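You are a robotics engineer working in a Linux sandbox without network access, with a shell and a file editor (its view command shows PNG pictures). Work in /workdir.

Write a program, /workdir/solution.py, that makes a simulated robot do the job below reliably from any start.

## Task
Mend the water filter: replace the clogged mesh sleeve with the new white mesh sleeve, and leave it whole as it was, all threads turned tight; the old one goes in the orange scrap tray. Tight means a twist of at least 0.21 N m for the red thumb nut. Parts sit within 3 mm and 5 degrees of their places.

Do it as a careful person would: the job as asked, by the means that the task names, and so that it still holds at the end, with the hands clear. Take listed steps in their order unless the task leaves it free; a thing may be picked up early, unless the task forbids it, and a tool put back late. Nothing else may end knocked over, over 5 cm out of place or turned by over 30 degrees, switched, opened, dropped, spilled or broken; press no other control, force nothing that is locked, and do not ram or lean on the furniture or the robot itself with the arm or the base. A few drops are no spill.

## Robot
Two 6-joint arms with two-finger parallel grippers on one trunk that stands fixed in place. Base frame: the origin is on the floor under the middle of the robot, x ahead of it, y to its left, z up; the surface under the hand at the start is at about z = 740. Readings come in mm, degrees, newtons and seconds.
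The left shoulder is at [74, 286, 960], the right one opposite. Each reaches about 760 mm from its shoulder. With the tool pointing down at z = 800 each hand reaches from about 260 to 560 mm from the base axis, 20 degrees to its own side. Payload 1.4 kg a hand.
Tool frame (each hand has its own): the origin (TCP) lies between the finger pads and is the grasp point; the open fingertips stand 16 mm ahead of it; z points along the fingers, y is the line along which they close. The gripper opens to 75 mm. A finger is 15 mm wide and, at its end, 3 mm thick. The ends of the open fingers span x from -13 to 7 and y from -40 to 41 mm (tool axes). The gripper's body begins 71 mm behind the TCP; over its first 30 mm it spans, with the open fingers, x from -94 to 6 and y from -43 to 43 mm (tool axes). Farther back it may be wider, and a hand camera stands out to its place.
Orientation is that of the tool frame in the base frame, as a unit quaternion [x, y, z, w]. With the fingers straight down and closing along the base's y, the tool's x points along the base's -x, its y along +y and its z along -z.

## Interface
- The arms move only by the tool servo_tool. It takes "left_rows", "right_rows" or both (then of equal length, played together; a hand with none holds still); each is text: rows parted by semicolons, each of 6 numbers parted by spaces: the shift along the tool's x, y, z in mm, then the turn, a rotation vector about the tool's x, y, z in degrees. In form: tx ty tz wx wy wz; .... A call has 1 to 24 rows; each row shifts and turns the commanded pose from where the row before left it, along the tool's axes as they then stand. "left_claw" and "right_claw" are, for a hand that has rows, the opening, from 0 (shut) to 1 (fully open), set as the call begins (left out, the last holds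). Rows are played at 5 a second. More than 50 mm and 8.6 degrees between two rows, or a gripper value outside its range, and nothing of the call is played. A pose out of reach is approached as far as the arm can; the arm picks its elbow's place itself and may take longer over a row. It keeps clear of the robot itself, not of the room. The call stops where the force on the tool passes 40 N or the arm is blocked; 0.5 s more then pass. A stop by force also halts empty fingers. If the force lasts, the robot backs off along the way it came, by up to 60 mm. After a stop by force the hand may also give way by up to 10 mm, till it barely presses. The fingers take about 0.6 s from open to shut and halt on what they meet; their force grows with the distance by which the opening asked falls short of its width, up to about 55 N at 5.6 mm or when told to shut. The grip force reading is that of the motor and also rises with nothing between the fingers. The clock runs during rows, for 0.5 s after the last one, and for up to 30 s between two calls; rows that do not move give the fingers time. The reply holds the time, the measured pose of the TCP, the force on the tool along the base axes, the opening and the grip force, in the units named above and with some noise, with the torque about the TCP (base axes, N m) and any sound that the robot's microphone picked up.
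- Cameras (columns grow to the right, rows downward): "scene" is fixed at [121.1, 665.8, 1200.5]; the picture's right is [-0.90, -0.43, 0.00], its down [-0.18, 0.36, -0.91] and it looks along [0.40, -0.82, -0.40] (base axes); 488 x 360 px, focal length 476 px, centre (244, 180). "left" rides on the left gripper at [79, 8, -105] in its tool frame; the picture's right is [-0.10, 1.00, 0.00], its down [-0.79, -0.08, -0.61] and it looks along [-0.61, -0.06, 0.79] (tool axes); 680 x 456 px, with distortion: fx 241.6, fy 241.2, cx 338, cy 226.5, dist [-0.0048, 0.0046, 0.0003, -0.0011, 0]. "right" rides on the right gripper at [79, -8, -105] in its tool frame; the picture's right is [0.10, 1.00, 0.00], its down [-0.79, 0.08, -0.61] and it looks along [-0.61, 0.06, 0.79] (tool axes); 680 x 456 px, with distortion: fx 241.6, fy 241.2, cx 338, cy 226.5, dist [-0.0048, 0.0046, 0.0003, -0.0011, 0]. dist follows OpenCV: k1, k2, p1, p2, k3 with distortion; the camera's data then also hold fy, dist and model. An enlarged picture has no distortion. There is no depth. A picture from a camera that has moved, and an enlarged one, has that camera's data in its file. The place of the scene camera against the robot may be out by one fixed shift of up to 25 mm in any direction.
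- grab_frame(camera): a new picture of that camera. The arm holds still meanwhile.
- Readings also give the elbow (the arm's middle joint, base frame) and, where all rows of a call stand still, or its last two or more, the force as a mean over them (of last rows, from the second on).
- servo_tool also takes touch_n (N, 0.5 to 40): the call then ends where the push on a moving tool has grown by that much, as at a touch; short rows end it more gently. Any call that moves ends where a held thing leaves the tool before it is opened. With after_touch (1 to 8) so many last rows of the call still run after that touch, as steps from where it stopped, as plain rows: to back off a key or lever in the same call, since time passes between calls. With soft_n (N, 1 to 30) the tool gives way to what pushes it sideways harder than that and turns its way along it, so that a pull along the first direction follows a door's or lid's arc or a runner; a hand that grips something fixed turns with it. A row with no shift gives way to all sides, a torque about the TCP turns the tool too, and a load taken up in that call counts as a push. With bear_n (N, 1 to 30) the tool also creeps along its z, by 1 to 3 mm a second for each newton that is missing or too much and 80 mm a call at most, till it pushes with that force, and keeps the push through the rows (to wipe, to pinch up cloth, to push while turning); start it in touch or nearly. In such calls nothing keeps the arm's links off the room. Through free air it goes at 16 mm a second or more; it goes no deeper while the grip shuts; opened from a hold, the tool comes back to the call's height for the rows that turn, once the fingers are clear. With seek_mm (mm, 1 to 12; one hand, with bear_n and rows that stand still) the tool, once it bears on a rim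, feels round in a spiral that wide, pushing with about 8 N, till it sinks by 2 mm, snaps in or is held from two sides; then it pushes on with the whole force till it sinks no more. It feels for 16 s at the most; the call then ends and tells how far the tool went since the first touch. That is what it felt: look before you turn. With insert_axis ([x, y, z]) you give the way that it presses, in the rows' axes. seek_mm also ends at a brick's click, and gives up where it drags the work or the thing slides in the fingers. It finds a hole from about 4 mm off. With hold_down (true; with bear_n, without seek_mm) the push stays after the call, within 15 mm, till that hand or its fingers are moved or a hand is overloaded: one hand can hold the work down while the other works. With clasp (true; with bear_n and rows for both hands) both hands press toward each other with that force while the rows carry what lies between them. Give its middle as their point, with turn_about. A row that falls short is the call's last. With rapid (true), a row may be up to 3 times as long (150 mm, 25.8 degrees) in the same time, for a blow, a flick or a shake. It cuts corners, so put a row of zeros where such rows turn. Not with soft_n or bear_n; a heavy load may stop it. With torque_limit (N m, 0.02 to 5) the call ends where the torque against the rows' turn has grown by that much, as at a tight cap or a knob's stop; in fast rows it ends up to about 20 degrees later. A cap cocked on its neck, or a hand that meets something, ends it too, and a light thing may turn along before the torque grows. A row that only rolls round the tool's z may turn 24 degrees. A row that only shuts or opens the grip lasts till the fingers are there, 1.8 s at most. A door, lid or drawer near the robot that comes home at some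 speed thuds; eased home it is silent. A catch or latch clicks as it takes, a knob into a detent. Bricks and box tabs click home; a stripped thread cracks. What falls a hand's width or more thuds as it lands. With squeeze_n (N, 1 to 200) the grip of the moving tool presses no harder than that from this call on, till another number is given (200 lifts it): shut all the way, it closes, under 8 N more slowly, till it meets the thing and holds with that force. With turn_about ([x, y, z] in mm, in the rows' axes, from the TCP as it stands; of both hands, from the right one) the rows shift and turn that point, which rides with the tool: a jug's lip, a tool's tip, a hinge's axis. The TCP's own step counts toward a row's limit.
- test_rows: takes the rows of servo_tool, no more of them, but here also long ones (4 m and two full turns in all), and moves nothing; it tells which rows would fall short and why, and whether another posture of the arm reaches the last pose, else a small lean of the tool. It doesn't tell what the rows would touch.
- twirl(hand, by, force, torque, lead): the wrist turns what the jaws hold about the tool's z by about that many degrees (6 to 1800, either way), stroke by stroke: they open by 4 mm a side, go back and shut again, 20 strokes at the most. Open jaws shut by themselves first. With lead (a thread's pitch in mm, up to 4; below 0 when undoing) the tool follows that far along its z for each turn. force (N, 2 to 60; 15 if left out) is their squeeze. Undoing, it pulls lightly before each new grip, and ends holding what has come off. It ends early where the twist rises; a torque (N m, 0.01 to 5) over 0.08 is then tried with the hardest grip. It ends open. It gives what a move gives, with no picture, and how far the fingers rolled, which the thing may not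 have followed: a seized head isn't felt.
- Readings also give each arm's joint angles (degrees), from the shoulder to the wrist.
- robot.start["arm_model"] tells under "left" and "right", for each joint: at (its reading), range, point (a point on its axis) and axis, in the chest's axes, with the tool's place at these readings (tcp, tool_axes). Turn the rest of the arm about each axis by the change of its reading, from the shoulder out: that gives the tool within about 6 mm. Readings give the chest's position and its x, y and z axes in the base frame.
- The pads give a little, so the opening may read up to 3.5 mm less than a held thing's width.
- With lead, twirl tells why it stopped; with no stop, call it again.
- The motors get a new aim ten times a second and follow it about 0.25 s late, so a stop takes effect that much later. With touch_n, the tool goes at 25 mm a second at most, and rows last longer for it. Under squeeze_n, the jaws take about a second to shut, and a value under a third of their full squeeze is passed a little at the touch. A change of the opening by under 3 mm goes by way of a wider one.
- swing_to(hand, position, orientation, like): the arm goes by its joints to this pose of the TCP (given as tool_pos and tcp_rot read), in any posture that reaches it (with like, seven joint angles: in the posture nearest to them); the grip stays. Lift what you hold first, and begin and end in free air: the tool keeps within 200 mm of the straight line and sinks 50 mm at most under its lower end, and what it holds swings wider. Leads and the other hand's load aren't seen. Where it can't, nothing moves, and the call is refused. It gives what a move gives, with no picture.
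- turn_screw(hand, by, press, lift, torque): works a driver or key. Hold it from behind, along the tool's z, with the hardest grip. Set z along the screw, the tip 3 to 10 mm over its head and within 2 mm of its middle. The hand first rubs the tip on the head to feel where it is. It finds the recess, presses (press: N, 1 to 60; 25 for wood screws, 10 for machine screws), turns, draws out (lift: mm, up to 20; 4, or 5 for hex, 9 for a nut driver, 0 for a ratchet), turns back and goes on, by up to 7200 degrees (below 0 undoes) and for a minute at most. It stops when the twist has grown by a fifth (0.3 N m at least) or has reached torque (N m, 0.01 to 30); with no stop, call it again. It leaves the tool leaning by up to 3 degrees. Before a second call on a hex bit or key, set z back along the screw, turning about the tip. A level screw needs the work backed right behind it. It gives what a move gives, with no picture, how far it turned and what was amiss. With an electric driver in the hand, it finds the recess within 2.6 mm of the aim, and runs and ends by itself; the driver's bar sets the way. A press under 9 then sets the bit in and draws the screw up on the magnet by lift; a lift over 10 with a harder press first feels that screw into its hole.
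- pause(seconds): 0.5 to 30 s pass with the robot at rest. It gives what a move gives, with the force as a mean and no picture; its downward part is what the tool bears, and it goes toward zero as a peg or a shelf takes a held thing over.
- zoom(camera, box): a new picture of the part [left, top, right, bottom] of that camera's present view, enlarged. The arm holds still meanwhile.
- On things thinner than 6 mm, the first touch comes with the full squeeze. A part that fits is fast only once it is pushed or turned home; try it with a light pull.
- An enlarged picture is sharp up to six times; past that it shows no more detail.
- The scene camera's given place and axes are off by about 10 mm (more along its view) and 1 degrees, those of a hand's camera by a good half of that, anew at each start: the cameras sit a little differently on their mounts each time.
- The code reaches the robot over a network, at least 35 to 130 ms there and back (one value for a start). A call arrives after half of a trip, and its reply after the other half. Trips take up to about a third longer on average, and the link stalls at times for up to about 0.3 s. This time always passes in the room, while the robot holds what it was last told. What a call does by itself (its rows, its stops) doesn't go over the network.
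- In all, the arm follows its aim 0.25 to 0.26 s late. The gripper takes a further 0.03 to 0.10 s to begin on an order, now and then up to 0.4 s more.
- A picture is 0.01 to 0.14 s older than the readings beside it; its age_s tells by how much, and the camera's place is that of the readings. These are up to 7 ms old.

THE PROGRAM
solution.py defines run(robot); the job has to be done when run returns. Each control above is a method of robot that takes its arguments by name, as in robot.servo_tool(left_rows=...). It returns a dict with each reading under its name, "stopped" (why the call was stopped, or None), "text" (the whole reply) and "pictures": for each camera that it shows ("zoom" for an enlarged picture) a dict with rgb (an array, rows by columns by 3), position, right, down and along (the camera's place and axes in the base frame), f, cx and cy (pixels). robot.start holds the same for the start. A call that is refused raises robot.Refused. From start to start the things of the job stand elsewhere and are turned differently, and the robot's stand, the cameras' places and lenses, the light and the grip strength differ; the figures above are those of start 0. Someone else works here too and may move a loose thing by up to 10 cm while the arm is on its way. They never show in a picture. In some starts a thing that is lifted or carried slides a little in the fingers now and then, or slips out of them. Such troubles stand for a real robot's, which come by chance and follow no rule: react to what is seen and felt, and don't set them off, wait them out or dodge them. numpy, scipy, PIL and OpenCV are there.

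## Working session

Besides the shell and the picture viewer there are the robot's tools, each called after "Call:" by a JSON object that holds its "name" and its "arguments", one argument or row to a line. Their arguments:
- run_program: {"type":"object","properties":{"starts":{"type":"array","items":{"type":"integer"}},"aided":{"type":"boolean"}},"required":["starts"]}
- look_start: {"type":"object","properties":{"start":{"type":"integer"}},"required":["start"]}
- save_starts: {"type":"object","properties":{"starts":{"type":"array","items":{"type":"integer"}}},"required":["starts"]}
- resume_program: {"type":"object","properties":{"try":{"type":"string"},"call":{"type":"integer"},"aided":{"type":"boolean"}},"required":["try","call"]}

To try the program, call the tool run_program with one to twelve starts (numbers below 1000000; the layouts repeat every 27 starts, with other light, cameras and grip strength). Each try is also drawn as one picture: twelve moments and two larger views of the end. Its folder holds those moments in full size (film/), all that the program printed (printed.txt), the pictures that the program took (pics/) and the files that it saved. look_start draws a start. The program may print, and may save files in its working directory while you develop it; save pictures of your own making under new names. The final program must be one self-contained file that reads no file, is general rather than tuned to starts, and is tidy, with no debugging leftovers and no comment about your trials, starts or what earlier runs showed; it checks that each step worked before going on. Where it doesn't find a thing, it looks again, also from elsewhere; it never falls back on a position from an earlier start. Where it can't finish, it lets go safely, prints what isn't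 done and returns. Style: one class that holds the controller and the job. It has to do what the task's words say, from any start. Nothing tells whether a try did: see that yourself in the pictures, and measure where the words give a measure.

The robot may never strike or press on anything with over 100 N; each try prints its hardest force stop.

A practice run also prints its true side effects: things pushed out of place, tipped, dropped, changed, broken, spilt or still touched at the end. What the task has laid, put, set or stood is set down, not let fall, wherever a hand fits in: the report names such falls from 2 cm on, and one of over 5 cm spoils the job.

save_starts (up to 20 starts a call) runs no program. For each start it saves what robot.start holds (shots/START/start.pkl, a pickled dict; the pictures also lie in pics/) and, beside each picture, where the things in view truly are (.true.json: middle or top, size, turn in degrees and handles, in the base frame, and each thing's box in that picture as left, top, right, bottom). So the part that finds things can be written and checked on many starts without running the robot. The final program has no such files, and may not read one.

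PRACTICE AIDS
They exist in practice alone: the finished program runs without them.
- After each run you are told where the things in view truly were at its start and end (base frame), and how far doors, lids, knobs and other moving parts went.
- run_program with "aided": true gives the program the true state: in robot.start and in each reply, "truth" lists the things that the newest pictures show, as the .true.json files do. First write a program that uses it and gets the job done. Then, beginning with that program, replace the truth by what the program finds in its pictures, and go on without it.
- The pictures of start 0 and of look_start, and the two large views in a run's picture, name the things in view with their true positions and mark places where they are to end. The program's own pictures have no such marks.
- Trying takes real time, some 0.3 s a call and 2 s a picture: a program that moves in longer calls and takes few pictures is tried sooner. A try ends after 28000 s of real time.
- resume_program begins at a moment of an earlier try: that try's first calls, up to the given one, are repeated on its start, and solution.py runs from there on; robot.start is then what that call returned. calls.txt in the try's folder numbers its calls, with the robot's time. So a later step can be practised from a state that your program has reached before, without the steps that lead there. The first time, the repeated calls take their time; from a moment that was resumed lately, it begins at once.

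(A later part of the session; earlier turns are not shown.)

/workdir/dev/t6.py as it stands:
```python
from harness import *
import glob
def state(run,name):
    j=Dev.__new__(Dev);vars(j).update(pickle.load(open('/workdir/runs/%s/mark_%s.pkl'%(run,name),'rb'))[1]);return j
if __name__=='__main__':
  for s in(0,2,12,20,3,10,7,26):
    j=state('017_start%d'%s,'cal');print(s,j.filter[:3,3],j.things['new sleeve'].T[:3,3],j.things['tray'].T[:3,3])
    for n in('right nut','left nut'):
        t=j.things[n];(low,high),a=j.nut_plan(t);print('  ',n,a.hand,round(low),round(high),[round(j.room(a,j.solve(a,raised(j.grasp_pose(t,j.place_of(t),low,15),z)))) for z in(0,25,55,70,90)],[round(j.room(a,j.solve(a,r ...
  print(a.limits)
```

```bash
cd /workdir; sed -n 1,430p src/e_job.py
```

```text
    def sight_fingers(self, arm):
        """Measures how the camera sits on the hand from the outline of the fingers."""
        tips = np.array([[x, y, z] for x, z in ((6, 16), (6, -30), (-40, -25)) for y in (-1, 1)], float)
        view = self.look(arm, apply(self.tool(arm), tips * [1, arm.opening / 2 + 8, 1]), 14)
        guesses = [pose((0, 0, nearer)) @ inv(true_mount(arm, arm.errors)) for nearer in (0, -9, 9)]
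        fits = [fit_edges(view, lambda T: finger_edges(view, T), guess, DOUBT[12:], 15, 0.8) for guess in guesses]
        fit = max(fits, key=lambda f: f.share)
        if fit.share > 0.7:
            self.learn(arm, fit, None)
        return fit.share > 0.7

    def place_of(self, thing):
        if thing.arm:
            return self.tool(thing.arm) @ thing.grasp
        return thing.T if thing.rest is None else self.filter @ thing.rest

    def bodies(self, without=()):
        """The filter's body and all parts whose places are known, as (solids, pose)."""
        return [(BODY, self.filter)] + [(t.solids, self.place_of(t)) for t in self.things.values()
                                        if t.name not in without and self.place_of(t) is not None]

    def fit_body(self, view, solids, T, sigma, slack, others=()):
        """Fits a body that is near the pose T to a picture; the result's place is its pose in the room."""
        back = inv(view.camera)
        others = [(body, back @ place) for body, place in others]
        fit = fit_edges(view, lambda guess: solid_edges(view, solids, guess, others), back @ T, sigma, slack)
        fit.place = view.camera @ fit.T
        return fit

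    def fit_filter(self, arm, guess, slack):
        """Fits the filter's body, together with the parts that have not been touched yet, to a close picture."""
        parts = self.things.values()
        solids = BODY + [s for t in parts if t.untouched for s in moved(t.solids, t.seat[:3, 3])]
        others = [(t.solids, self.place_of(t) if t.arm else guess @ t.rest) for t in parts
                  if t.arm or t.rest is not None and not t.untouched]
        view = self.look(arm, apply(guess, skin_of(solids)), slack)
        return self.fit_body(view, solids, guess, [slack] * 3 + [slack / 4] * 3, slack, others)

    def sight_filter(self, arm, near=(0, 0, 60)):
        """Measures anew where the filter stands, most exactly near this point of it."""
        for slack in (6, 20):
            fit = self.fit_filter(arm, self.filter, slack)
            if fit.share > SURE:
                self.filter = upright(apply(fit.place, near), yaw_of(fit.place)) @ pose(-np.array(near))
                return
        raise InterruptedError("filter")

    def spot_filter(self, arm, view):
        """Searches a wide picture for the filter as it now looks from above; gives the fit, or None."""
        marks = {m.y: m for m in BODY_MARKS}
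        for thing in (self.things[name] for name in ("cover", "left nut", "right nut")):
            for m in thing.marks if thing.rest is not None else ():
                y = m.y + thing.seat[1, 3]
                marks[y] = mark(m.colour, m.height + thing.seat[2, 3], m.on, m.offs, y)
        for guess in likely_places(view, list(marks.values()), 17, count=3):
            if self.filter is not None and abs(wrap(yaw_of(guess) - yaw_of(self.filter))) > 90:
                guess = guess @ pose(turn=(0, 0, 180))
            fit = self.fit_filter(arm, guess, 22)
            if fit.share > SURE and lean_of(fit.place) < 12:
                return fit
        return None

    def fit_thing(self, arm, thing, guesses, shift, lean):
        """Fits a part to a close picture; it is within this shift and lean of a guess, likeliest the first."""
        view = self.look(arm, np.vstack([apply(T, skin_of(thing.solids)) for T in guesses]), shift + 8)
        sigma = [shift, shift, max(shift, 4), lean, lean, 0.01 if thing.round else shift]
        fits = []
        for guess, farther in product(guesses, (0, 1.5, -1.5)):
            ray = guess[:3, 3] - view.camera[:3, 3]
            start = pose(farther * shift * ray / np.linalg.norm(ray)) @ guess
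            fits.append(self.fit_body(view, thing.solids, start, sigma, shift + 4, self.bodies([thing.name])))
        fit = max(fits, key=lambda fit: fit.score + 0.03 * (fit is fits[0]))
        pixels = project(view, apply(fit.T, skin_of(thing.solids)))
        if ((pixels > 0) & (pixels < view.size)).all(1).mean() < 0.7:
            fit.share = fit.score = 0.0
        return fit

    def locate(self, arm, thing, guess, slack=6):
        """Measures a part that stands on the table near the guess; tells whether it is there."""
        fit = self.fit_thing(arm, thing, [guess], slack, 0.7)
        if 0.25 < fit.share < 0.85:
            turns = yaw_of(fit.place) + np.arange(0, 1 if thing.round else 180, 12)
            fit = self.fit_thing(arm, thing, [upright((*fit.place[:2, 3], TABLE), yaw) for yaw in turns], 4, 0.7)
        found = fit.share > SURE and abs(fit.place[2, 3] - TABLE) < 14
        if found:
            thing.T = upright(apply(fit.place, (0, 0, thing.grip)) - [0, 0, thing.grip], yaw_of(fit.place))
        return found

    def sight(self, arm, thing):
        """Measures anew where a part stands."""
        if thing.rest is not None:
            self.sight_filter(arm, apply(thing.rest, (0, 0, thing.grip)))
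        elif not any(self.locate(arm, thing, thing.T, slack) for slack in (6, 14)):
            raise InterruptedError(thing.name)

    def spot(self, arm, thing, view):
        """Searches a wide picture for the tray, or for a part standing on the table."""
        if thing.name == "tray":
            place = tray_place(view)
            thing.T = thing.T if place is None else place
            return place is not None
        return self.confirm(arm, thing, likely_places(view, thing.marks))

    def confirm(self, arm, thing, guesses):
        """Looks closely for a part at each of these places that is not taken by another."""
        others = self.bodies([thing.name])
        return any(distance_to(others, guess[None, :3, 3] + [0, 0, 15]) > 8 and self.locate(arm, thing, guess, 10)
                   for guess in guesses)

    def review(self, arm):
        """Looks over the table below the hand; tells whether a part has been moved there meanwhile."""
        view, changed = self.survey(arm), False
        for thing in self.things.values():
            if thing.T is not None and thing.name != "tray":
                guesses = [(np.linalg.norm((T - thing.T)[:2, 3]), T) for T in likely_places(view, thing.marks)]
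                if all(way > 20 for way, _ in guesses):
                    changed |= self.confirm(arm, thing, [T for way, T in guesses if way < 120])
        return changed

    def outlooks(self, near):
        """Takes a camera to place after place, the nearest to this point first; gives the arm and its wide picture."""
        first = np.clip(near - [40, 0], OUTLOOKS[0], OUTLOOKS[-1])
        for x, y in [first] + sorted(OUTLOOKS, key=lambda place: np.linalg.norm(first - place)):
            for arm in sorted(self.arms.values(), key=lambda arm: arm.parked):
                q = self.vantage(arm, (x, y, TABLE + 215), 0)
                if q is not None and HANDS[arm.hand] * y > -120:
                    self.travel(arm, self.tool(arm, q))
                    yield arm, self.survey(arm)
                    break

    def spot_seated(self, arm, thing):
        """Tells whether the camera shows a part on or over its seat."""
        try:
            self.sight_filter(arm)
        except InterruptedError:
            return False
        heights = np.arange(0, thing.gates[0] + 4, 8)
        fit = self.fit_thing(arm, thing, [raised(self.seat_of(thing), z) for z in heights], 4, 3)
        if fit.share > SURE:
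            thing.rest = inv(self.filter) @ fit.place
        return fit.share > SURE

    def search(self, thing):
        """Looks for the tray, or for a part on the filter or on the table."""
        for arm, view in self.outlooks(thing.last_seen):
            if thing.handled and self.spot_seated(arm, thing) or self.spot(arm, thing, view):
                return
        raise RuntimeError("the %s was not found" % thing.name)

    def search_filter(self):
        for arm, view in self.outlooks(self.filter[:2, 3]):
            fit = self.spot_filter(arm, view)
            if fit:
                self.filter = upright(fit.place[:3, 3], yaw_of(fit.place))
                return
        raise RuntimeError("the filter was not found")

    def survey(self, arm):
        """A wide picture, in which what the hand holds counts as hiding the view."""
        view, thing = self.look(arm), self.held(arm)
        if thing:
            pixels = project(view, apply(inv(view.camera) @ self.place_of(thing), skin_of(thing.solids)))
            hull = cv2.convexHull(np.round(pixels).astype(np.int32))
            cv2.polylines(cv2.fillPoly(view.hidden, [hull], 255), [hull], True, 255, 9)
        return view

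    def measure_grasp(self, thing):
        """Measures how a part sits in the fingers, in which it may have slid or swung."""
        arm = thing.arm
        fit = self.fit_thing(arm, thing, [self.place_of(thing)], 3, 2)
        if fit.share < 0.65:
            swung = [self.tool(arm) @ pose(turn=(0, a, 0)) @ thing.grasp for a in (0, 20, -20, 40, -40, 60, -60)]
            wider = self.fit_thing(arm, thing, swung, 8, 8)
            fit = wider if wider.score > fit.score + 0.1 else fit
        if fit.share > 0.5:
            thing.grasp = true_mount(arm, arm.errors) @ fit.T

    # ------------------------------------------------------------ planning

    def clearance(self, arm, q, opening, without=(), load=None, lifts=(0,)):
        """How far the hand and its load stay from the things and the robot's body, at each of these lifts."""
        points = hand_points(opening) if load is None else np.vstack([hand_points(opening), load])
        in_room, on_robot = (np.vstack([apply(raised(T, z), points) for z in lifts])
                             for T in (self.tool(arm, q), forward(arm, q)))
        return min(distance_to(self.bodies(without), in_room), distance_to([(SLAB, np.eye(4))], on_robot) - 7)

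    def grasp_pose(self, thing, T, yaw, tilt):
        return hand_pose(T[:3, 3] + [0, 0, thing.grip], yaw, tilt) @ pose((0, 0, -thing.depth))

    def merit(self, arm, thing, T, yaw, tilt):
        """How well the arm can hold a part at this place and lift it from there; below 0 if it can't."""
        tool = self.grasp_pose(thing, T, yaw, tilt)
        low = self.solve(arm, tool)
        if self.room(arm, low) < 2 or any(np.abs(low - q).max() < 10 for q in arm.barred):
            return -1.0
        if apply(tool, (110, 0, -95))[2] < TABLE + 30 or apply(tool, (-94, 0, -66))[2] < TABLE + 10:
            return -1.0
        rise = max(TABLE + 50 + thing.seat[2, 3] + thing.gates[0] - T[2, 3], 60)
        high = self.room(arm, self.solve(arm, raised(tool, rise), low))
        cramped = high < 2 and T[2, 3] < TABLE + 10
        if cramped:
            high = self.room(arm, self.solve(arm, raised(tool, 80), low))
        room = min(self.room(arm, low), high)
        beside = [thing.name] + [t.name for t in self.things.values() if t.rest is not None and t.name != "cover"]
        clear = self.clearance(arm, low, thing.width + 16, beside, lifts=(0, 25, 50))
        if room < 2 or clear < 3:
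            return -1.0
        return (min(room, 15) / 15 + min(clear, 20) / 20 - abs(low[5]) / 400) * (0.45 if cramped else 1)

    def best_yaw(self, arm, thing, T, tilt, yaws=None):
        towards = T[:2, 3] - arm.points[0, :2]
        if yaws is None:
            yaws = np.arctan2(towards[1], towards[0]) / DEG + np.arange(-105, 106, 15)
        return max((self.merit(arm, thing, T, yaw, tilt), yaw) for yaw in yaws)

    def plan(self, thing, places, arms=None, tilts=TILTS, askew=30):
        """The arm, its lean and its yaws that serve best to hold a part at each of these places in turn."""
        plans, turns = [], [turn for turn in range(-180, 180, 15) if abs(wrap(turn, 180)) <= askew]
        for tilt in tilts:
            for arm in arms or self.arms.values():
                for turn in [None] if thing.round else turns:
                    merits, yaws = zip(*(self.best_yaw(arm, thing, T, tilt, None if thing.round else [yaw_of(T) + turn])
                                         for T in places))
                    if min(merits) > 0:
                        cost = abs(tilt - 15) / 60 + (0 if thing.round else abs(wrap(turn, 180)) / 150)
                        plans.append(Bag(merit=min(merits) + 0.1 * sum(merits) - cost, arm=arm, tilt=tilt, yaws=yaws))
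            if any(plan.merit > 1.7 for plan in plans):
                break
        return max(plans, key=lambda plan: plan.merit, default=None)

    def free_places(self, thing, near=None):
        """Bare places on the table for a part, before the filter or beside it; the nearest to this point first."""
        near = self.place_of(thing)[:2, 3] - [110, 0] if near is None else near
        bare = self.bare[:int(self.filter[0, 3] + 140 - AREA[0, 0])]
        depth = cv2.distanceTransform(np.pad(bare, 1).astype(np.uint8), cv2.DIST_L2, 5)[1:-1, 1:-1]
        patches = cv2.connectedComponents((depth > 5).astype(np.uint8))[1]
        depth *= patches == np.bincount(patches[patches > 0], minlength=1).argmax()
        skin, bodies, places = skin_of(thing.solids)[:, :2], self.bodies([thing.name]), []
        bodies += [(t.solids, t.reserved) for t in self.things.values()
                   if t is not thing and t.untouched and t.reserved is not None]
        for spot in np.argwhere(depth[::15, ::15] > thing.width / 2 + 10) * 15 + AREA[0]:
            for yaw in [0] if thing.round else range(-60, 91, 30):
                T = upright((*spot, TABLE), yaw_of(self.filter) + yaw)
                foot = apply(T, np.column_stack([skin, np.full(len(skin), 3)]))
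                cells = np.clip(foot[:, :2] - AREA[0], 0, np.array(depth.shape) - 1).astype(int)
                gap = depth[tuple(cells.T)].min() + 15
                if gap > 25 and (gap := min(gap, distance_to(bodies, foot))) > 25:
                    behind = max(spot[0] - self.filter[0, 3], 0)
                    places.append((np.linalg.norm(spot - near) + abs(yaw) + 2 * behind - 4 * min(gap, 55), T))
        return [T for _, T in sorted(places, key=lambda place: place[0])[:400]]

    def reachable(self, arm, thing, hand, places, least):
        """The places, and yaws, at which the arm has this merit when it holds a part with the tool at the pose hand."""
        for T in places:
            yaws = None if thing.round else yaw_of(T @ hand) + np.array([180, 0])
            merit, yaw = self.best_yaw(arm, thing, T, tilt_of(hand), yaws)
            if merit > least:
                yield T, yaw

    def reserve_place(self, thing):
        """Keeps a place free for a bulky part, so that the parts before it don't take up the room."""
        seat, places = self.place_of(thing), self.free_places(thing)
        for least, tilt, arm in product((1.6, 0.6), TILTS, self.arms.values()):
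            plan = self.plan(thing, [seat], [arm], [tilt])
            if plan and plan.merit > least - 0.5:
                hand = inv(seat) @ self.grasp_pose(thing, seat, plan.yaws[0], tilt)
                for T, yaw in self.reachable(arm, thing, hand, places, least):
                    thing.reserved = upright(T[:3, 3], yaw - plan.yaws[0] + yaw_of(seat))
                    return

    # ------------------------------------------------------------ carrying

    def held(self, arm):
        return next((t for t in self.things.values() if t.arm is arm), None)

    def holds(self, arm, thing):
        return -4.5 < arm.opening - thing.width < 2.5

    def route(self, arm, goal, opening):
        """The joint angles between which to swing towards the goal, above all that stands on the table."""
        thing = self.held(arm)
        load = apply(thing.grasp, skin_of(thing.solids)) if thing else np.array([[0.0, 0, 17]])
        wanted = 40 if thing else 20
        start, ends, routes = self.tool(arm, arm.want), [arm.want, self.solve(arm, goal)], []
        for height in np.arange(min(start[2, 3], goal[2, 3]), TABLE + 300, 10) if ends[1] is not None else ():
            higher = [self.solve(arm, raised(T, max(height - T[2, 3], 0)), q) for T, q in zip((start, goal), ends)]
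            ends = [q if self.room(arm, q) > -2 else lower for q, lower in zip(higher, ends)]
            way = np.linspace(*ends, 30)
            lowest = min(apply(self.tool(arm, q), load)[:, 2].min() for q in way) - TABLE
            gap = min(self.clearance(arm, q, opening, [thing and thing.name], load) for q in way)
            if gap > 4 and lowest > 28:
                routes.append(((min(gap, lowest - 20, wanted), min(lowest, 85)), ends))
            if gap > wanted and lowest > 85:
                break
        if not routes:
            raise RuntimeError("there is no clear way for the %s arm" % arm.hand)
        return max(routes, key=lambda route: np.round(route[0]).tolist())[1]

    def pass_over(self, arm, goal, **options):
        """Goes up and over to above the goal."""
        self.make_room(arm)
        start, end = self.route(arm, goal, max(arm.opening, options.get("opening", 0)))
        if self.tool(arm, start)[2, 3] > self.tool(arm, arm.want)[2, 3] + 1:
            self.glide(arm, self.tool(arm, start), 25, rest=0)
        self.swing(arm, end, **options)
        self.anchor(arm)

    def travel(self, arm, goal, **options):
        self.pass_over(arm, goal, **options)
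        if self.tool(arm, arm.want)[2, 3] > goal[2, 3] + 1:
            self.glide(arm, goal, 25)

    def descend(self, arm, goal, pace):
        """Goes down to the goal; an arm that is held up comes back, and shuns that posture from then on."""
        above, q = self.tool(arm, arm.want), self.reach(arm, goal, arm.want)
        if not self.glide(arm, goal, pace) or self.tool(arm)[2, 3] > goal[2, 3] + 8:
            arm.barred.append(q)
            self.glide(arm, above, pace)
            raise RuntimeError("the %s hand is held up on its way down" % arm.hand)

    def make_room(self, arm):
        """Parks the other arm out of this one's way."""
        arm.parked = False
        for other in self.arms.values():
            if other is not arm and not other.parked:
                self.park(other)

    def rise(self, arm, ways):
        """Lifts the hand by the first of these ways that is within its reach."""
        tool = self.tool(arm, arm.want)
        for way in ways:
            if way > 0 and self.room(arm, self.solve(arm, raised(tool, way), arm.want)) > -4:
                self.lift(arm, way, 20)
                return

    def park(self, arm):
        self.rise(arm, TABLE + np.array([200, 170, 140]) - self.tool(arm, arm.want)[2, 3])
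        self.swing(arm, self.reach(arm, hand_pose((270, HANDS[arm.hand] * 400, TABLE + 250), 0, 15)), rest=0)
        arm.parked = True

    def take(self, arm, thing):
        thing.grasp = inv(self.tool(arm)) @ self.place_of(thing)
        thing.arm, thing.rest, thing.T, thing.untouched, thing.handled = arm, None, None, False, True

    def pick(self, thing, plan):
        """Takes a part and lifts it clear."""
        arm, clear = plan.arm, thing.top - thing.grip - thing.depth + 22

        def hold(height):
            return raised(self.grasp_pose(thing, self.place_of(thing), plan.yaws[0], plan.tilt), height)

        self.travel(arm, hold(clear + 25), opening=min(thing.width + 24, FULL_OPENING))
        self.sight(arm, thing)
        for _ in range(3):
            aimed = hold(clear)
            self.aim(arm, aimed, tolerance=1.5)
            self.sight(arm, thing)
            if np.linalg.norm((hold(clear) - aimed)[:2, 3]) < 2:
                break
        self.descend(arm, hold(0), 8)
        # Joints that still lean into their friction would sink as the fingers meet the part.
        self.send(arm, [arm.want + SAG] * 4, 0)
        seated = thing.rest is not None
        self.take(arm, thing)
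        if not self.holds(arm, thing):
            raise InterruptedError(thing.name)
        grasp = thing.grasp
        self.lift(arm, 15 + thing.gates[0] * seated, 6)
        self.measure_grasp(thing)
        if not seated and thing.grasp[2, 3] > grasp[2, 3] + 5:
            self.touch_down(thing, self.place_of(thing)[2, 3] - TABLE)
            raise RuntimeError("the %s slides in the fingers" % thing.name)
        if seated and thing.name == "strainer" and self.drags_sleeve(thing):
            self.settle(thing)
            raise RuntimeError("the sleeve comes up with the strainer")

    def drags_sleeve(self, thing):
        """Tells whether the sleeve has come up with a part that was lifted out of it."""
        sleeve = self.things["new sleeve" if self.things["old sleeve"].rest is None else "old sleeve"]
        place, height = self.place_of(sleeve), self.height_of(thing)
        fit = self.fit_thing(thing.arm, sleeve, [place, raised(place, height)], 3, 2)
        return fit.share > SURE and fit.place[2, 3] > place[2, 3] + height / 2

    def lower(self, arm, way, beyond=7.0):
        """Lowers the hand by this way and somewhat beyond; tells how far above the way's end it was stopped."""
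        end = self.tool(arm)[2, 3] - way
        self.lift(arm, -way - beyond, 4)
        return self.tool(arm)[2, 3] - end

    def ease_off(self, arm, height):
        """Takes the push off what the hand was lowered onto, and ends this far above where it was stopped."""
        self.lift(arm, self.tool(arm)[2, 3] - self.tool(arm, arm.want)[2, 3] + height)

    def let_go(self, thing):
        arm = thing.arm
        self.ease_off(arm, -2)
        place = self.place_of(thing)
        thing.T, thing.arm = upright(place[:3, 3], yaw_of(place)), None
        self.grip(arm, min(thing.width + 16, FULL_OPENING))
        self.lift(arm, 45)

    def touch_down(self, thing, way):
        """Lowers a held part by this way, and on in short steps until it stands on something; lets go of it there."""
        while self.lower(thing.arm, way) < -4 and self.place_of(thing)[2, 3] > TABLE - 12:
            way = 0
        self.let_go(thing)

    def settle(self, thing):
        """Lowers a held part onto its seat and lets go of it there."""
        self.lower(thing.arm, self.height_of(thing))
        self.let_go(thing)
        thing.rest, thing.T = inv(self.filter) @ thing.T, None

    def turned_to(self, thing, position, yaw):
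        """The upright pose of a held part at this place, with the hand facing along yaw."""
        return upright(position, yaw - 180 - yaw_of(inv(thing.grasp)))

    def carry(self, thing, T):
        """Takes a held part to above this place."""
        self.pass_over(thing.arm, T @ inv(thing.grasp))
        self.measure_grasp(thing)

    def set_down(self, thing, T):
        """Stands a held part at this place, above which it is, and checks that it stands."""
        arm = thing.arm
        self.descend(arm, raised(T, 8) @ inv(thing.grasp), 12)
        self.touch_down(thing, self.place_of(thing)[2, 3] - T[2, 3])
        self.sight(arm, thing)

    def put_aside(self, thing, near=None, suits=lambda T: True):
```

```bash
cd /workdir; sed -n 430,840p src/e_job.py
```

```text
    def put_aside(self, thing, near=None, suits=lambda T: True):
        """Stands a held part at a free place that suits what is to follow."""
        for last in (False, False, True):
            places = self.free_places(thing, near)
            found = next((self.turned_to(thing, T[:3, 3], yaw) for least in (1.3, 0.5)
                          for T, yaw in self.reachable(thing.arm, thing, inv(thing.grasp), places, least)
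                          if suits(T)), None)
            if found is None:
                raise RuntimeError("there is no free place for the " + thing.name)
            self.carry(thing, raised(found, 78))
            if last or not self.review(thing.arm):
                return self.set_down(thing, found)

    def fetch(self, thing, target=None, arms=None, tilts=TILTS):
        """Takes a part into a hand that also reaches the target, if need be by another place; gives the plan."""
        def direct(T):
            return self.plan(thing, [T] if target is None else [T, target], arms, tilts)

        for _ in range(3):
            if thing.arm:
                self.put_aside(thing, np.array([310, 0]), direct)
            plan = direct(self.place_of(thing))
            first = plan or self.plan(thing, [self.place_of(thing)], None, (*TILTS, STEEP_TILT), 90)
            if first is None:
                break
            self.pick(thing, first)
            if plan:
                return plan
        raise RuntimeError("the %s is out of the hands' reach" % thing.name)

    # ------------------------------------------------------------ fitting parts

    def seat_of(self, thing):
        """Where a part belongs; the strainer has to go some way towards where its sleeve stands."""
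        below = self.things["new sleeve"]
        if thing.name == "strainer" and below.rest is not None:
            return self.filter @ pose(np.append(0.6 * apply(below.rest, (0, 0, below.top))[:2], thing.seat[2, 3]))
        return self.filter @ thing.seat

    def line_up(self, thing, height, yaw, shift):
        """Brings a held part to this height over its seat, until the camera shows the two in line."""
        arm = thing.arm
        points = [(0, 0, 0)] if thing.round else [(0, y, 0) for y in STUDS]
        for turn in range(4):
            self.measure_grasp(thing)
            if lean_of(self.place_of(thing)) > 12:
                self.lift(arm, max(thing.gates[0] + 22 - self.height_of(thing), 5), 6)
                raise RuntimeError("the %s has swung in the fingers" % thing.name)
            self.sight_filter(arm, apply(thing.seat, (0, 0, height)))
            seat = self.seat_of(thing)
            if thing.round:
                seat = self.turned_to(thing, seat[:3, 3], yaw)
            elif abs(wrap(yaw_of(seat) - yaw_of(self.place_of(thing)))) > 90:
                seat = seat @ pose(turn=(0, 0, 180))
            goal = pose((*shift, height)) @ seat
            miss = apply(goal, points) - apply(self.place_of(thing), points)
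            if turn and np.linalg.norm(miss[:, :2], axis=1).max() < 1.0 + 0.2 * turn and abs(miss[0, 2]) < 3:
                break
            self.aim(arm, goal @ inv(thing.grasp), apply(thing.grasp, points), 0.9)

    def height_of(self, thing):
        return self.place_of(thing)[2, 3] - self.seat_of(thing)[2, 3]

    def wiggle(self, arm):
        """Circles a little while the hand bears down, for a part to find its way in."""
        middle, shares = self.tool(arm, arm.want), np.linspace(0, 1, 23)[1:]
        circles = 3 * np.sin(np.pi * shares) ** 2 * np.exp(5j * np.pi * shares)
        self.follow(arm, [self.reach(arm, pose((c.real, c.imag, 0)) @ middle, arm.want) for c in circles])

    def insert(self, thing, yaw):
        """Carries a part over its seat and lowers it through what it has to pass; tells whether that worked."""
        arm, seat = thing.arm, self.turned_to(thing, self.seat_of(thing)[:3, 3], yaw)
        self.pass_over(arm, raised(seat, thing.gates[0] + 22) @ inv(thing.grasp))
        for gate in thing.gates:
            for shift in FEELERS:
                self.line_up(thing, gate + 5, yaw, shift)
                self.lower(arm, self.height_of(thing) - gate, 10)
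                if self.height_of(thing) > gate - 4.5:
                    self.wiggle(arm)
                if self.height_of(thing) < gate - 4.5:
                    break
                self.ease_off(arm, 10)
            else:
                self.lift(arm, thing.gates[0] + 22 - self.height_of(thing), 6)
                return False
        return True

    def sits(self, arm, thing):
        """Measures how a part sits on the filter; tells whether that is its right place."""
        self.sight_filter(arm, thing.seat[:3, 3] + [0, 0, thing.top])
        fit = self.fit_thing(arm, thing, [self.place_of(thing)], 3, 2)
        if fit.share < 0.5:
            raise InterruptedError(thing.name)
        thing.rest = inv(self.filter) @ fit.place
        off = apply(thing.rest, (0, 0, thing.top)) - apply(thing.seat, (0, 0, thing.top))
        centred = np.linalg.norm(off[:2]) < thing.play
        # Each further try keeps less of a margin to what is allowed.
        thing.play = min(thing.play + 0.25, 2.9)
        return centred and -5 < off[2] < 2.5 and lean_of(thing.rest) < 4

    def fit_in(self, thing):
        """Puts a part onto its seat; tells whether the camera then shows it there."""
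        plan = self.fetch(thing, self.seat_of(thing))
        if not self.insert(thing, plan.yaws[1]):
            return False
        self.settle(thing)
        return self.sits(plan.arm, thing)

    # ------------------------------------------------------------ the nuts

    def stroke_range(self, arm, nut, tilt):
        """The widest run of yaws over which the arm can turn a nut on its stud."""
        stud, best, run = self.seat_of(nut), [0], []
        towards = stud[:2, 3] - arm.points[0, :2]
        for yaw in np.arctan2(towards[1], towards[0]) / DEG + np.arange(-120, 121, 5):
            tool = self.grasp_pose(nut, stud, yaw, tilt)
            run = run + [yaw] if all(self.room(arm, self.solve(arm, raised(tool, z))) > 3 for z in (0, 25)) else []
            best = max(best, run, key=len)
        return best[0], best[-1]

    def nut_plan(self, nut):
        """The arm and lean that turn this nut best, the yaws between which they can, and the yaw to come from."""
        stud, plans = self.seat_of(nut), []
        for arm in self.arms.values():
            for tilt in NUT_TILTS:
                low, high = self.stroke_range(arm, nut, tilt)
                merit = min(high - low, 200) - 3 * tilt - np.linalg.norm(stud[:2, 3] - arm.points[0, :2]) / 10
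                if high - low >= 70:
                    plans.append(Bag(merit=merit, nut=nut, arm=arm, tilt=tilt, low=low, high=high))
        if not plans:
            raise RuntimeError("the %s is out of the hands' reach" % nut.name)
        plan = max(plans, key=lambda plan: plan.merit)
        plan.front = max(np.linspace(plan.low + 50, plan.high - 10, 12), key=lambda yaw: -abs(yaw) / 30 + min(
            self.room(plan.arm, self.solve(plan.arm, self.nut_pose(plan, 70, yaw))), 8))
        return plan

    def nut_pose(self, plan, height, yaw):
        """The tool's pose around a nut that is this far above its seat."""
        return self.grasp_pose(plan.nut, raised(self.seat_of(plan.nut), height), yaw, plan.tilt)

    def stroke(self, plan, height, yaws, climb, opening, pace=20, **options):
        """Sets the fingers and turns the hand about the nut between two yaws, rising by climb; gives the last yaw."""
        count = int(abs(yaws[1] - yaws[0]) / pace) + 2
        even = np.arange(1, count + 1) / count
        path = [plan.arm.want]
        for share in (even + np.sin(even * np.pi / 2) ** 2) / 2:
            tool = self.nut_pose(plan, height + share * climb, yaws[0] + share * (yaws[1] - yaws[0]))
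            path.append(self.reach(plan.arm, tool, path[-1]))
        if self.follow(plan.arm, path, rest=0, opening=opening, rapid=True, **options):
            return yaws[1]
        return np.mean(yaws) + wrap(yaw_of(self.tool(plan.arm)) + 180 - np.mean(yaws))

    def come_to_nut(self, plan):
        """Sets the open fingers around a nut on its stud."""
        arm, height = plan.arm, self.height_of(plan.nut)
        self.travel(arm, self.nut_pose(plan, height + 55, plan.front), opening=plan.nut.width + 8)
        self.sight(arm, plan.nut)
        self.aim(arm, self.nut_pose(plan, height + 18, plan.front), tolerance=1.5)
        self.sight(arm, plan.nut)
        self.glide(arm, self.nut_pose(plan, height, plan.front), 6)

    def unscrew(self, nut):
        """Turns a nut stroke by stroke until a light pull lifts it off its stud."""
        plan = self.nut_plan(nut)
        arm, yaw, height = plan.arm, plan.front, self.height_of(nut)
        self.come_to_nut(plan)
        nut.untouched = False
        for count in range(60):
            # A nut that has left its thread can jam on the stud.
            care = dict(torque_limit=0.4) if height > THREAD - 2 else {}
            now = self.stroke(plan, height, (yaw, plan.high), PITCH * (plan.high - yaw) / 360, 0, **care)
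            height += PITCH * (now - yaw) / 360
            if not self.holds(arm, nut) or height > THREAD + 5:
                break
            if height > THREAD - 2:
                before = self.tool(arm)[2, 3]
                self.lift(arm, 13, rest=0)
                if not self.holds(arm, nut):
                    break
                if self.tool(arm)[2, 3] > before + 3.5:
                    nut.rest = raised(nut.seat, height + self.tool(arm)[2, 3] - before)
                    self.take(arm, nut)
                    self.lift(arm, 14, 8)
                    self.glide(arm, self.nut_pose(plan, 45, plan.front))
                    self.measure_grasp(nut)
                    return
                self.glide(arm, self.nut_pose(plan, height, now), rest=0)
            yaw = self.stroke(plan, height, (now, plan.low), 0, nut.width + 8)
            if count % 3 == 2 or arm.adrift:
                self.anchor(arm)
        raise InterruptedError(nut.name)

    def tighten(self, plan, height):
        """Turns a nut on in small steps, feeling the twist; tells by how much, and whether it became tight."""
        arm, twists = plan.arm, []
        self.grip(arm, 0)
        for turned in range(4, int(min(plan.front - plan.low, 60)) + 1, 4):
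            self.follow(arm, [self.reach(arm, self.nut_pose(plan, height, plan.front - turned), arm.want)], rest=0)
            twists.append(arm.moment[2])
            if len(twists) > 1 and min(twists[-2:]) > TIGHT or len(twists) > 5 and max(twists) < 0.2:
                break
        return turned, np.mean(twists[-3:]) > 0.8 * TIGHT and self.holds(arm, plan.nut)

    def screw_on(self, nut):
        """Sets a nut on its stud, runs it down and tightens it; tells whether it then sits there."""
        plan = self.nut_plan(nut)
        arm, yaw, loose, tight = plan.arm, plan.front, nut.width + 8, False
        if nut.rest is None:
            self.fetch(nut, None, [arm], [plan.tilt])
            if not self.insert(nut, yaw):
                return False
            self.lower(arm, self.height_of(nut) - THREAD, 4)
            nut.arm, nut.rest = None, raised(nut.seat, THREAD)
        else:
            self.come_to_nut(plan)
        left = self.height_of(nut)
        for count in range(60):
            climb = PITCH * (plan.low - yaw) / 360
            now = self.stroke(plan, max(left, 0) - 1.5 * (count < 2), (yaw, plan.low), climb, 0,
                              20 if left + climb > 0.5 else 8, torque_limit=0.2)
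            if not self.holds(arm, nut) or left < -4:
                break
            left -= PITCH * (yaw - now) / 360
            if now != plan.low or arm.moment[2] > 0.25:
                self.stroke(plan, max(left, 0), (now, plan.front), 0, loose)
                self.anchor(arm)
                turned, tight = self.tighten(plan, max(left, 0))
                now, left = plan.front - turned, left - PITCH * turned / 360
                if tight:
                    break
            self.stroke(plan, max(left, 0), (now, plan.high), 0, loose)
            if count % 3 == 2 or arm.adrift:
                self.anchor(arm)
            yaw = plan.high
        self.stroke(plan, max(left, 0), (now, plan.front), 0, loose + 4)
        self.lift(arm, 40)
        nut.rest = raised(nut.seat, max(left, 0))
        if self.sits(arm, nut):
            return tight
        if tight:
            self.unscrew(nut)
        return False

    # ------------------------------------------------------------ the job

    def get_bearings(self, arm):
        """Calibrates the arm on its fingers and on the filter, and looks over the table."""
        side = HANDS[arm.hand]
        self.make_room(arm)
        for x, y, yaw in ((250, 170, 0), (270, 120, -50), (260, 220, 40)):
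            self.swing(arm, self.vantage(arm, (x, side * y, TABLE + 210), side * yaw), opening=30)
            seen = self.sight_fingers(arm)
            self.grip(arm, FULL_OPENING)
            if self.sight_fingers(arm) and seen:
                break
        if not arm.sightings:
            raise RuntimeError("the %s camera does not show its fingers" % arm.hand)
        for x, y, yaw in ((390, 40, -20), (330, -20, -50), (420, 90, 20), (400, -20, -70), (320, 100, 0)):
            q = self.vantage(arm, (x, side * y, TABLE + 210), side * yaw)
            fit = q is not None and self.swing(arm, q) and self.spot_filter(arm, self.look(arm))
            if fit:
                break
        else:
            raise RuntimeError("the filter was not found")
        if self.filter is None:
            self.filter = upright(np.append(fit.place[:2, 3], TABLE), yaw_of(fit.place))
        self.learn(arm, fit, self.filter)
        for x, y, z, yaw in ((0, 50, 175, 50), (10, 50, 160, -80), (-40, 70, 150, -20)):
            q = self.vantage(arm, apply(self.filter, (x, side * y, z)), side * yaw, 12)
            if q is not None:
                self.swing(arm, q, opening=FULL_OPENING)
                fit = self.fit_filter(arm, self.filter, 15)
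                if fit.share > SURE:
                    self.learn(arm, fit, self.filter)
        for x, y, yaw in ((380, 60, 0), (270, 130, 0)):
            self.swing(arm, self.vantage(arm, (x, side * y, TABLE + 235), side * yaw))
            view = self.look(arm)
            self.bare |= bare_table(view)
            for name in ("new sleeve", "tray"):
                if self.things[name].T is None:
                    self.spot(arm, self.things[name], view)

    def take_off(self, thing):
        """Takes a part off the filter and stands it on the table."""
        if thing.rest is not None and "nut" in thing.name:
            self.unscrew(thing)
        elif thing.rest is not None:
            self.fetch(thing, thing.reserved)
        if thing.arm:
            self.put_aside(thing)
        return True

    def in_tray(self, thing):
        tray = self.things["tray"]
        middle = thing.T is not None and apply(inv(tray.T) @ thing.T, (0, 0, thing.top / 2))
        return thing.T is not None and (np.abs(middle[:2]) < TRAY["solids"][0].high[:2] - 15).all()

    def scrap(self, thing):
        """Stands a part in the tray; tells whether it is there."""
        tray = self.things["tray"]
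        if self.in_tray(thing):
            return True
        arm = self.fetch(thing, tray.T).arm
        for _ in range(4):
            floor = raised(tray.T, 4)
            merit, yaw = self.best_yaw(arm, thing, floor, tilt_of(inv(thing.grasp)))
            if merit < 0:
                break
            T = self.turned_to(thing, floor[:3, 3], yaw)
            self.carry(thing, raised(T, 55))
            if not self.spot(arm, tray, self.survey(arm)):
                tray.last_seen = T[:2, 3]
                self.search(tray)
            elif np.linalg.norm((tray.T - T)[:2, 3]) < 15:
                self.set_down(thing, T)
                break
        return self.in_tray(thing)

    def back_off(self):
        """Opens an empty hand that is still down at its work, and takes it up."""
        for arm in self.arms.values():
            if not arm.parked and not self.held(arm) and self.tool(arm)[2, 3] < TABLE + 150:
                self.grip(arm, min(arm.opening + 16, FULL_OPENING))
                self.rise(arm, (40, 30, 20, 10))
            if arm.adrift:
                self.anchor(arm)

    def forget(self, thing):
        """Gives up what was known of a part's place."""
        place = self.place_of(thing)
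        thing.last_seen = thing.last_seen if place is None else place[:2, 3]
        thing.arm = thing.rest = thing.T = None
        thing.untouched = False

    def persist(self, action, thing):
        """Tries a step until it has worked, finding again whatever goes missing on the way."""
        trouble, missing = "the %s would not go where it belongs" % thing.name, None
        for attempt in range(7):
            try:
                if attempt:
                    self.back_off()
                if missing == "filter":
                    self.search_filter()
                missing = None
                if self.place_of(thing) is None:
                    self.search(thing)
                if action(thing):
                    return
            except InterruptedError as error:
                missing = str(error)
                print("The %s is not where it should be; looking for it." % missing)
                if missing == thing.name:
                    self.forget(thing)
            except (RuntimeError, self.robot.Refused) as error:
                trouble = str(error)
                if attempt % 2 and thing.T is not None:
                    self.forget(thing)
        raise RuntimeError(trouble)

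    def withdraw(self):
        """Stands down what a hand still holds, and takes both hands away."""
        for arm in self.arms.values():
            for way_out in (self.put_aside, lambda thing: self.touch_down(thing, 0), self.forget):
                with suppress(RuntimeError, InterruptedError):
                    if self.held(arm):
                        way_out(self.held(arm))
        self.back_off()
        for arm in self.arms.values():
            if not arm.parked:
                self.park(arm)

    def mend(self):
        steps = [("take off", self.take_off, name) for name in ("right nut", "left nut", "cover", "strainer")]
        steps += [("scrap", self.scrap, "old sleeve")]
        steps += [("put in", self.fit_in, name) for name in ("new sleeve", "strainer", "cover")]
        steps += [("tighten", self.screw_on, name) for name in ("left nut", "right nut")]
        undone = ["%s the %s" % (verb, name) for verb, _, name in steps]
        try:
            for arm in self.arms.values():
                self.get_bearings(arm)
            for name in ("new sleeve", "tray"):
                if self.things[name].T is None:
                    self.search(self.things[name])
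            self.reserve_place(self.things["cover"])
            for verb, action, name in steps:
                try:
                    self.persist(action, self.things[name])
                    undone.remove("%s the %s" % (verb, name))
                except RuntimeError:
                    # Once the old sleeve is out, the filter can be put together wherever that has got to.
                    if verb != "scrap" or self.things[name].rest is not None:
                        raise
                    self.withdraw()
        except Exception as error:
            print("Stopped: %s." % error)
        print("Not done: %s." % ", ".join(undone) if undone else "The filter is mended.")
        with suppress(RuntimeError, self.robot.Refused):
            self.withdraw()


def run(robot):
    Job(robot).mend()
```

```bash
cd /workdir; cat dev/t31.py; echo -----; cat dev/t30.py; echo ------; cat solution.py; echo -----; cat dev/sol_dev.py; echo ----; cat dev/harness.py
```

```text
from t6 import *
ims=[]
def test(run,mark,n,name,T,shift):
    j=state(run,mark);v=load_view(run,n);j.filter=v.filter;j.look=lambda *a,**k:v;t=j.things[name];t.arm=None
    t0=time.time();m=slab_mask(v,forward(j.arms[v.hand],v.q)@v.mount);dt=time.time()-t0;v.hidden=v.hidden|m
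    j.fit_body=lambda *a:Job.fit_body(j,*a)
    f=Job.fit_thing(j,None,t,[T],shift,.7);print(run,n,name,'%.2f %.2f'%(f.share,f.score),f.place[:3,3],'%.2fs'%dt,f.edges.signed.sum() if hasattr(f,'edges') else None);ims.append(draw(v,f))
test('031_start199','lost301',296,'new sleeve',upright((184.8,-40,740)),6)
test('031_start199','lost347',346,'new sleeve',upright((189,-94,741)),6)
test('031_start199','lost329',328,'new sleeve',upright((185,-41,740)),6)
test('031_start199','lost261',259,'strainer',upright((186.5,171,740)),6)
test('031_start199','lost235',233,'cover',upright((192,-290,740),10),6)
test('031_start199','lost347',353,'new sleeve',upright((189,-94,741)),6)
test('032_start199','lost316',313,'new sleeve',upright((188,-40,740)),6)
test('032_start199','lost316',356,'new sleeve',upright((186.5,-35,741)),6)
test('032_start199','lost316',361,'new sleeve',upright((189,-34,758)),3)
tile(ims,cols=3,scale=.9)
-----
from t6 import *
def test(run,mark,n,name,T,shift,yaws=(0,)):
    j=state(run,mark);v=load_view(run,n);j.filter=v.filter;j.look=lambda *a,**k:v;t=j.things[name];t.arm=None
    j.fit_body=lambda *a:Job.fit_body(j,*a)
    t0=time.time();f=Job.fit_thing(j,None,t,[T@upright((0,0,0),y) for y in yaws],shift,.7);print(run,n,name,'%.2f %.2f'%(f.share,f.score),f.place[:3,3],round(yaw_of(f.place)),'%.1fs'%(time.time()-t0))
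test('031_start199','lost301',296,'new sleeve',upright((184.8,-40,740)),6)
test('031_start199','lost347',346,'new sleeve',upright((189,-94,741)),6)
test('031_start199','lost329',328,'new sleeve',upright((185,-41,740)),6)
test('031_start199','lost347',370,'new sleeve',upright((589.4,-10,740)),10)
test('031_start199','lost347',371,'new sleeve',upright((595.3,-9,740)),4)
test('031_start199','lost347',322,'new sleeve',upright((376,-82,784)),4)
test('031_start199','lost261',259,'strainer',upright((186.5,171,740)),6)
for ys in((0,),range(0,180,15),range(0,180,12)):
  test('029_start198','s7',287,'cover',upright((318.9,-42.8,740),-63),4,ys)
  test('029_start198','s7',314,'cover',upright((319,-45,740),-56),4,ys)
------
import sys,traceback; sys.path.insert(0,'/workdir/dev')
from harness import *
def run(robot):
    j=begin(robot,resume=('031_start199','lost261'))
    try:
        j.forget(j.things['strainer'])
        t=j.things['new sleeve'];T=upright((188,-40,740))
        p=j.plan(t,[j.place_of(t),T],None,TILTS,90)
        j.pick(t,p);G=j.turned_to(t,T[:3,3],p.yaws[1]);j.carry(t,raised(G,78));j.set_down(t,G);print('set',t.T[:3,3],j.robot.n)
        j.rise(p.arm,(60,40));j.forget(t)
        for a,n in((j.fit_in,'new sleeve'),(j.fit_in,'strainer'),(j.fit_in,'cover')): j.persist(a,j.things[n])
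        j.withdraw();j.mark('done')
    except Exception as e: print(repr(e),traceback.format_exc()[-300:])
    finally: finish(j)
-----
import sys,traceback; sys.path.insert(0,'/workdir/dev')
from harness import *
def run(robot):
    j=begin(robot)
    try: j.mend();j.mark('done')
    except Exception: traceback.print_exc(file=sys.stdout)
    finally: finish(j)
----
import pickle, sys, os, time, numpy as np, cv2
import job
from job import *
np.set_printoptions(linewidth=200,suppress=True,precision=2)
class Proxy:
    def __init__(s,r,n=0): s.r=r;s.n=n;s.start=r.start;s.Refused=r.Refused;s.truth=r.start.get('truth');s.log=[];s.last=r.start
    def __getattr__(s,name):
        f=getattr(s.r,name)
        def call(**kw):
            s.n+=1;out=f(**kw)
            if name in('zoom','grab_frame'): s.truth=out.get('truth')
            if 'left_tool_pos' in out: s.last=out
            s.log.append((s.n,name,kw,{k:v for k,v in out.items() if k!='pictures'}))
            if out.get('stopped') and 'torque' not in out['stopped']: print('  #%d STOPPED'%s.n,out['stopped'][:110].replace('; the commanded pose is now the measured one',''))
            for l in out.get('text','').split('\n'):
                if any(w in l for w in('sound','heard','thud','click','crack')): print('  #%d'%s.n,l)
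            return out
        return call
    def things(s,*names):
        t=s.truth
        if isinstance(t,dict): t=t.get('things',[])
        return [(x['name'],x.get('centre'),x.get('yaw'),x.get('tilt')) for x in t or [] if not names or any(n in x['name'] for n in names)]
PX=[None]
def draw(view,fit):
    im=view.rgb.copy()
    if hasattr(view,'hidden'):
        c,_=cv2.findContours(view.hidden,cv2.RETR_LIST,cv2.CHAIN_APPROX_SIMPLE);cv2.drawContours(im,c,-1,(90,90,200),1)
    if hasattr(fit,'edges'):
        for u,g,sg in zip(fit.edges.pixels,fit.good,fit.edges.signed):
            cv2.circle(im,tuple((u*16).astype(int)),16,((0,255,0) if sg else (0,255,255)) if g else (255,0,255),-1,cv2.LINE_AA,4)
    cv2.putText(im,'%.2f'%fit.share,(5,450),0,.6,(255,255,0),2)
    return im
_fit=job.fit_edges;CNT={}
def fit_logged(view,*a,**k):
    fit=_fit(view,*a,**k)
    if fit.share>0 and len(a[0](fit.T).points)>3:
        fit.edges=a[0](fit.T);d,st=match_edges(view,fit.edges,3);fit.good=(np.abs(d)<max(1.5,.35*view.f/fit.T[2,3]))&(st>.04)
    if PX[0] is not None:
        n=getattr(view,'n',PX[0].n);CNT[n]=CNT.get(n,0)+1
        cv2.imwrite('fit_%03d_%d.jpg'%(n,CNT[n]),draw(view,fit)[...,::-1])
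    return fit
job.fit_edges=fit_edges=fit_logged
class Dev(Job):
    def look(s,arm,*a,**k):
        v=Job.look(s,arm,*a,**k);v.n=s.robot.n
        pickle.dump(dict(hand=arm.hand,f=v.f,centre=v.centre,opening=v.opening,camera=v.camera,q=arm.q,sense=arm.sense,errors=arm.errors,mount=true_mount(arm,arm.errors),filter=s.filter,truth=s.robot.truth),open('view_%03d.pkl'%v.n,'wb'));cv2.imwrite('view_%03d.png'%v.n,v.rgb[...,::-1])
        return v
    def fit_body(s,view,solids,T,sigma,slack,others=()):
        f=Job.fit_body(s,view,solids,T,sigma,slack,others)
        name=next((t.name for t in s.things.values() if t.solids is solids),'filter')
        held=name!='filter' and s.things[name].arm is not None
        with open('fits.txt','a') as o: print(getattr(view,'n',0),name+'*'*held,'%.2f'%f.share,'lean %.1f'%lean_of(f.place),'d',(f.place[:3,3]-T[:3,3]).round(1),'at',f.place[:3,3].round(1),'yaw %.1f'%yaw_of(f.place),file=o)
        return f
    def pick(s,t,plan):
        print('#%d pick'%s.robot.n,t.name,plan.arm.hand,'%.2f'%plan.merit,plan.tilt,np.round(plan.yaws),s.place_of(t)[:3,3].round(),file=open('marks.txt','a'));Job.pick(s,t,plan)
    def nut_plan(s,nut):
        p=Job.nut_plan(s,nut);print('#%d'%s.robot.n,nut.name,p.arm.hand,p.tilt,round(p.low),round(p.high),round(p.front),file=open('marks.txt','a'));return p
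    def tighten(s,plan,h):
        n=s.robot.n;out=Job.tighten(s,plan,h)
        print('#%d twists at %.2f'%(n,h),np.array([l[3][plan.arm.hand+'_moment'][2] for l in s.robot.log if l[0]>n+1])[-3:],out[1],file=open('marks.txt','a'));return out
    def sits(s,arm,t):
        ok=Job.sits(s,arm,t);print('#%d'%s.robot.n,t.name,'sits',ok,apply(t.rest,(0,0,t.top))-apply(t.seat,(0,0,t.top)),'lean %.1f yaw %.1f'%(lean_of(t.rest),yaw_of(t.rest)),file=open('marks.txt','a') if ok else sys.stdout);return ok
    def ease_off(s,arm,h):
        if h>0: print('#%d blocked'%s.robot.n,s.held(arm).name,'%.1f'%s.height_of(s.held(arm)))
        Job.ease_off(s,arm,h)
    def wiggle(s,arm):
        t=s.held(arm);h=s.height_of(t);Job.wiggle(s,arm);print('#%d wiggle'%s.robot.n,t.name,'%.1f %.1f'%(h,s.height_of(t)))
    def review(s,arm):
        b={n:t.T[:2,3].copy() for n,t in s.things.items() if t.T is not None};n=s.robot.n
        out=Job.review(s,arm)
        if s.robot.n-n>1: print('#%d review %d calls'%(n,s.robot.n-n),[(k,b[k].round(),s.things[k].T[:2,3].round()) for k in b if np.abs(b[k]-s.things[k].T[:2,3]).max()>.1],file=sys.stdout if out else open('marks.txt','a'))
        return out
    def aim(s,arm,goal,points=((0,0,0),),tolerance=1.0,rise=10.):
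        n=s.robot.n;Job.aim(s,arm,goal,points,tolerance,rise);miss=apply(goal,points)-apply(s.tool(arm),points)
        print(n,s.robot.n-n,tolerance,'%.2f %.2f'%(np.linalg.norm(miss[:,:2],axis=1).max(),miss[:,2].mean()),file=open('aims.txt','a'))
    def forget(s,t):
        s.mark('lost');Job.forget(s,t)
    def persist(s,action,t):
        s.k=getattr(s,'k',-1)+1
        if s.k==0: s.mark('cal')
        s.mark('s%d'%s.k)
        def logged(t):
            try: return action(t)
            except (RuntimeError,s.robot.Refused) as e: print('#%d ERROR'%s.robot.n,e);raise
            except InterruptedError: raise
            except Exception:
                import traceback;traceback.print_exc(file=sys.stdout);raise
        Job.persist(s,logged,t)
    def measure_grasp(s,t):
        g=t.grasp;Job.measure_grasp(s,t);d=apply(t.grasp,(0,0,t.grip))-apply(g,(0,0,t.grip));a=np.arccos(min(t.grasp[:3,2]@g[:3,2],1))/DEG
        if np.linalg.norm(d)>3.5 or a>4: print('#%d SLID'%s.robot.n,t.name,d,'%.1f'%a)
    def mark(s,name):
        if name=='lost': name+=str(s.robot.n)
        print('MARK',name,s.robot.n,'t',s.robot.last['time'],file=open('marks.txt','a'))
        pickle.dump((s.robot.n,{k:v for k,v in vars(s).items() if k!='robot'}),open('mark_%s.pkl'%name,'wb'))
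    def show(s,arm,tag=''):
        T=s.tool(arm);off=unstep(inv(forward(arm,arm.want))@forward(arm,arm.q));W=s.tool(arm,arm.want)
        print('#%d'%s.robot.n,tag,arm.hand,'tcp',T[:3,3],'off',T[:3,3]-W[:3,3],off[3:],'lag',arm.order-arm.q,'F',arm.force,'M',arm.moment,'op',arm.opening,s.robot.last[arm.hand+'_finger_force'])
def begin(robot,cls=Dev,resume=None):
    p=PX[0]=Proxy(robot)
    if resume is None: return cls(p)
    p.n,state=pickle.load(open('/workdir/runs/%s/mark_%s.pkl'%resume,'rb'))
    j=cls.__new__(cls);vars(j).update(state);j.robot=p
    old=j.things;j.things={n:make_thing(n,*part) for n,part in PARTS.items()}
    for n,o in old.items():
        t=j.things[n]
        if hasattr(o,'rest'):
            for k in vars(o):
                if k in('rest','T','arm','grasp','untouched') or not hasattr(t,k): setattr(t,k,getattr(o,k))
        elif o.seat is None: t.rest=None;t.untouched=False;t.T=o.T;t.arm=o.arm;t.grasp=o.grasp
    return j
def finish(j): pickle.dump(j.robot.log,open('log.pkl','wb'))
def load_view(run,n):
    import glob
    d=pickle.load(open('/workdir/runs/%s/view_%03d.pkl'%(run,n),'rb'));v=Bag(**d)
    v.rgb=cv2.imread('/workdir/runs/%s/view_%03d.png'%(run,n))[...,::-1].copy()
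    v.smooth=cv2.GaussianBlur(v.rgb.astype('f'),(0,0),.7);v.size=np.array(v.rgb.shape[1::-1]);v.hidden=finger_mask(v,inv(v.mount));v.n=n
    return v
def tile(ims,out='/workdir/dev/m.png',cols=3,scale=1):
    h=max(i.shape[0] for i in ims);w=max(i.shape[1] for i in ims);rows=(len(ims)+cols-1)//cols
    M=np.zeros((h*rows,w*cols,3),'uint8')
    for k,i in enumerate(ims): M[(k//cols)*h:(k//cols)*h+i.shape[0],(k%cols)*w:(k%cols)*w+i.shape[1]]=i
    cv2.imwrite(out,cv2.resize(M,None,fx=scale,fy=scale,interpolation=cv2.INTER_AREA)[...,::-1])
```

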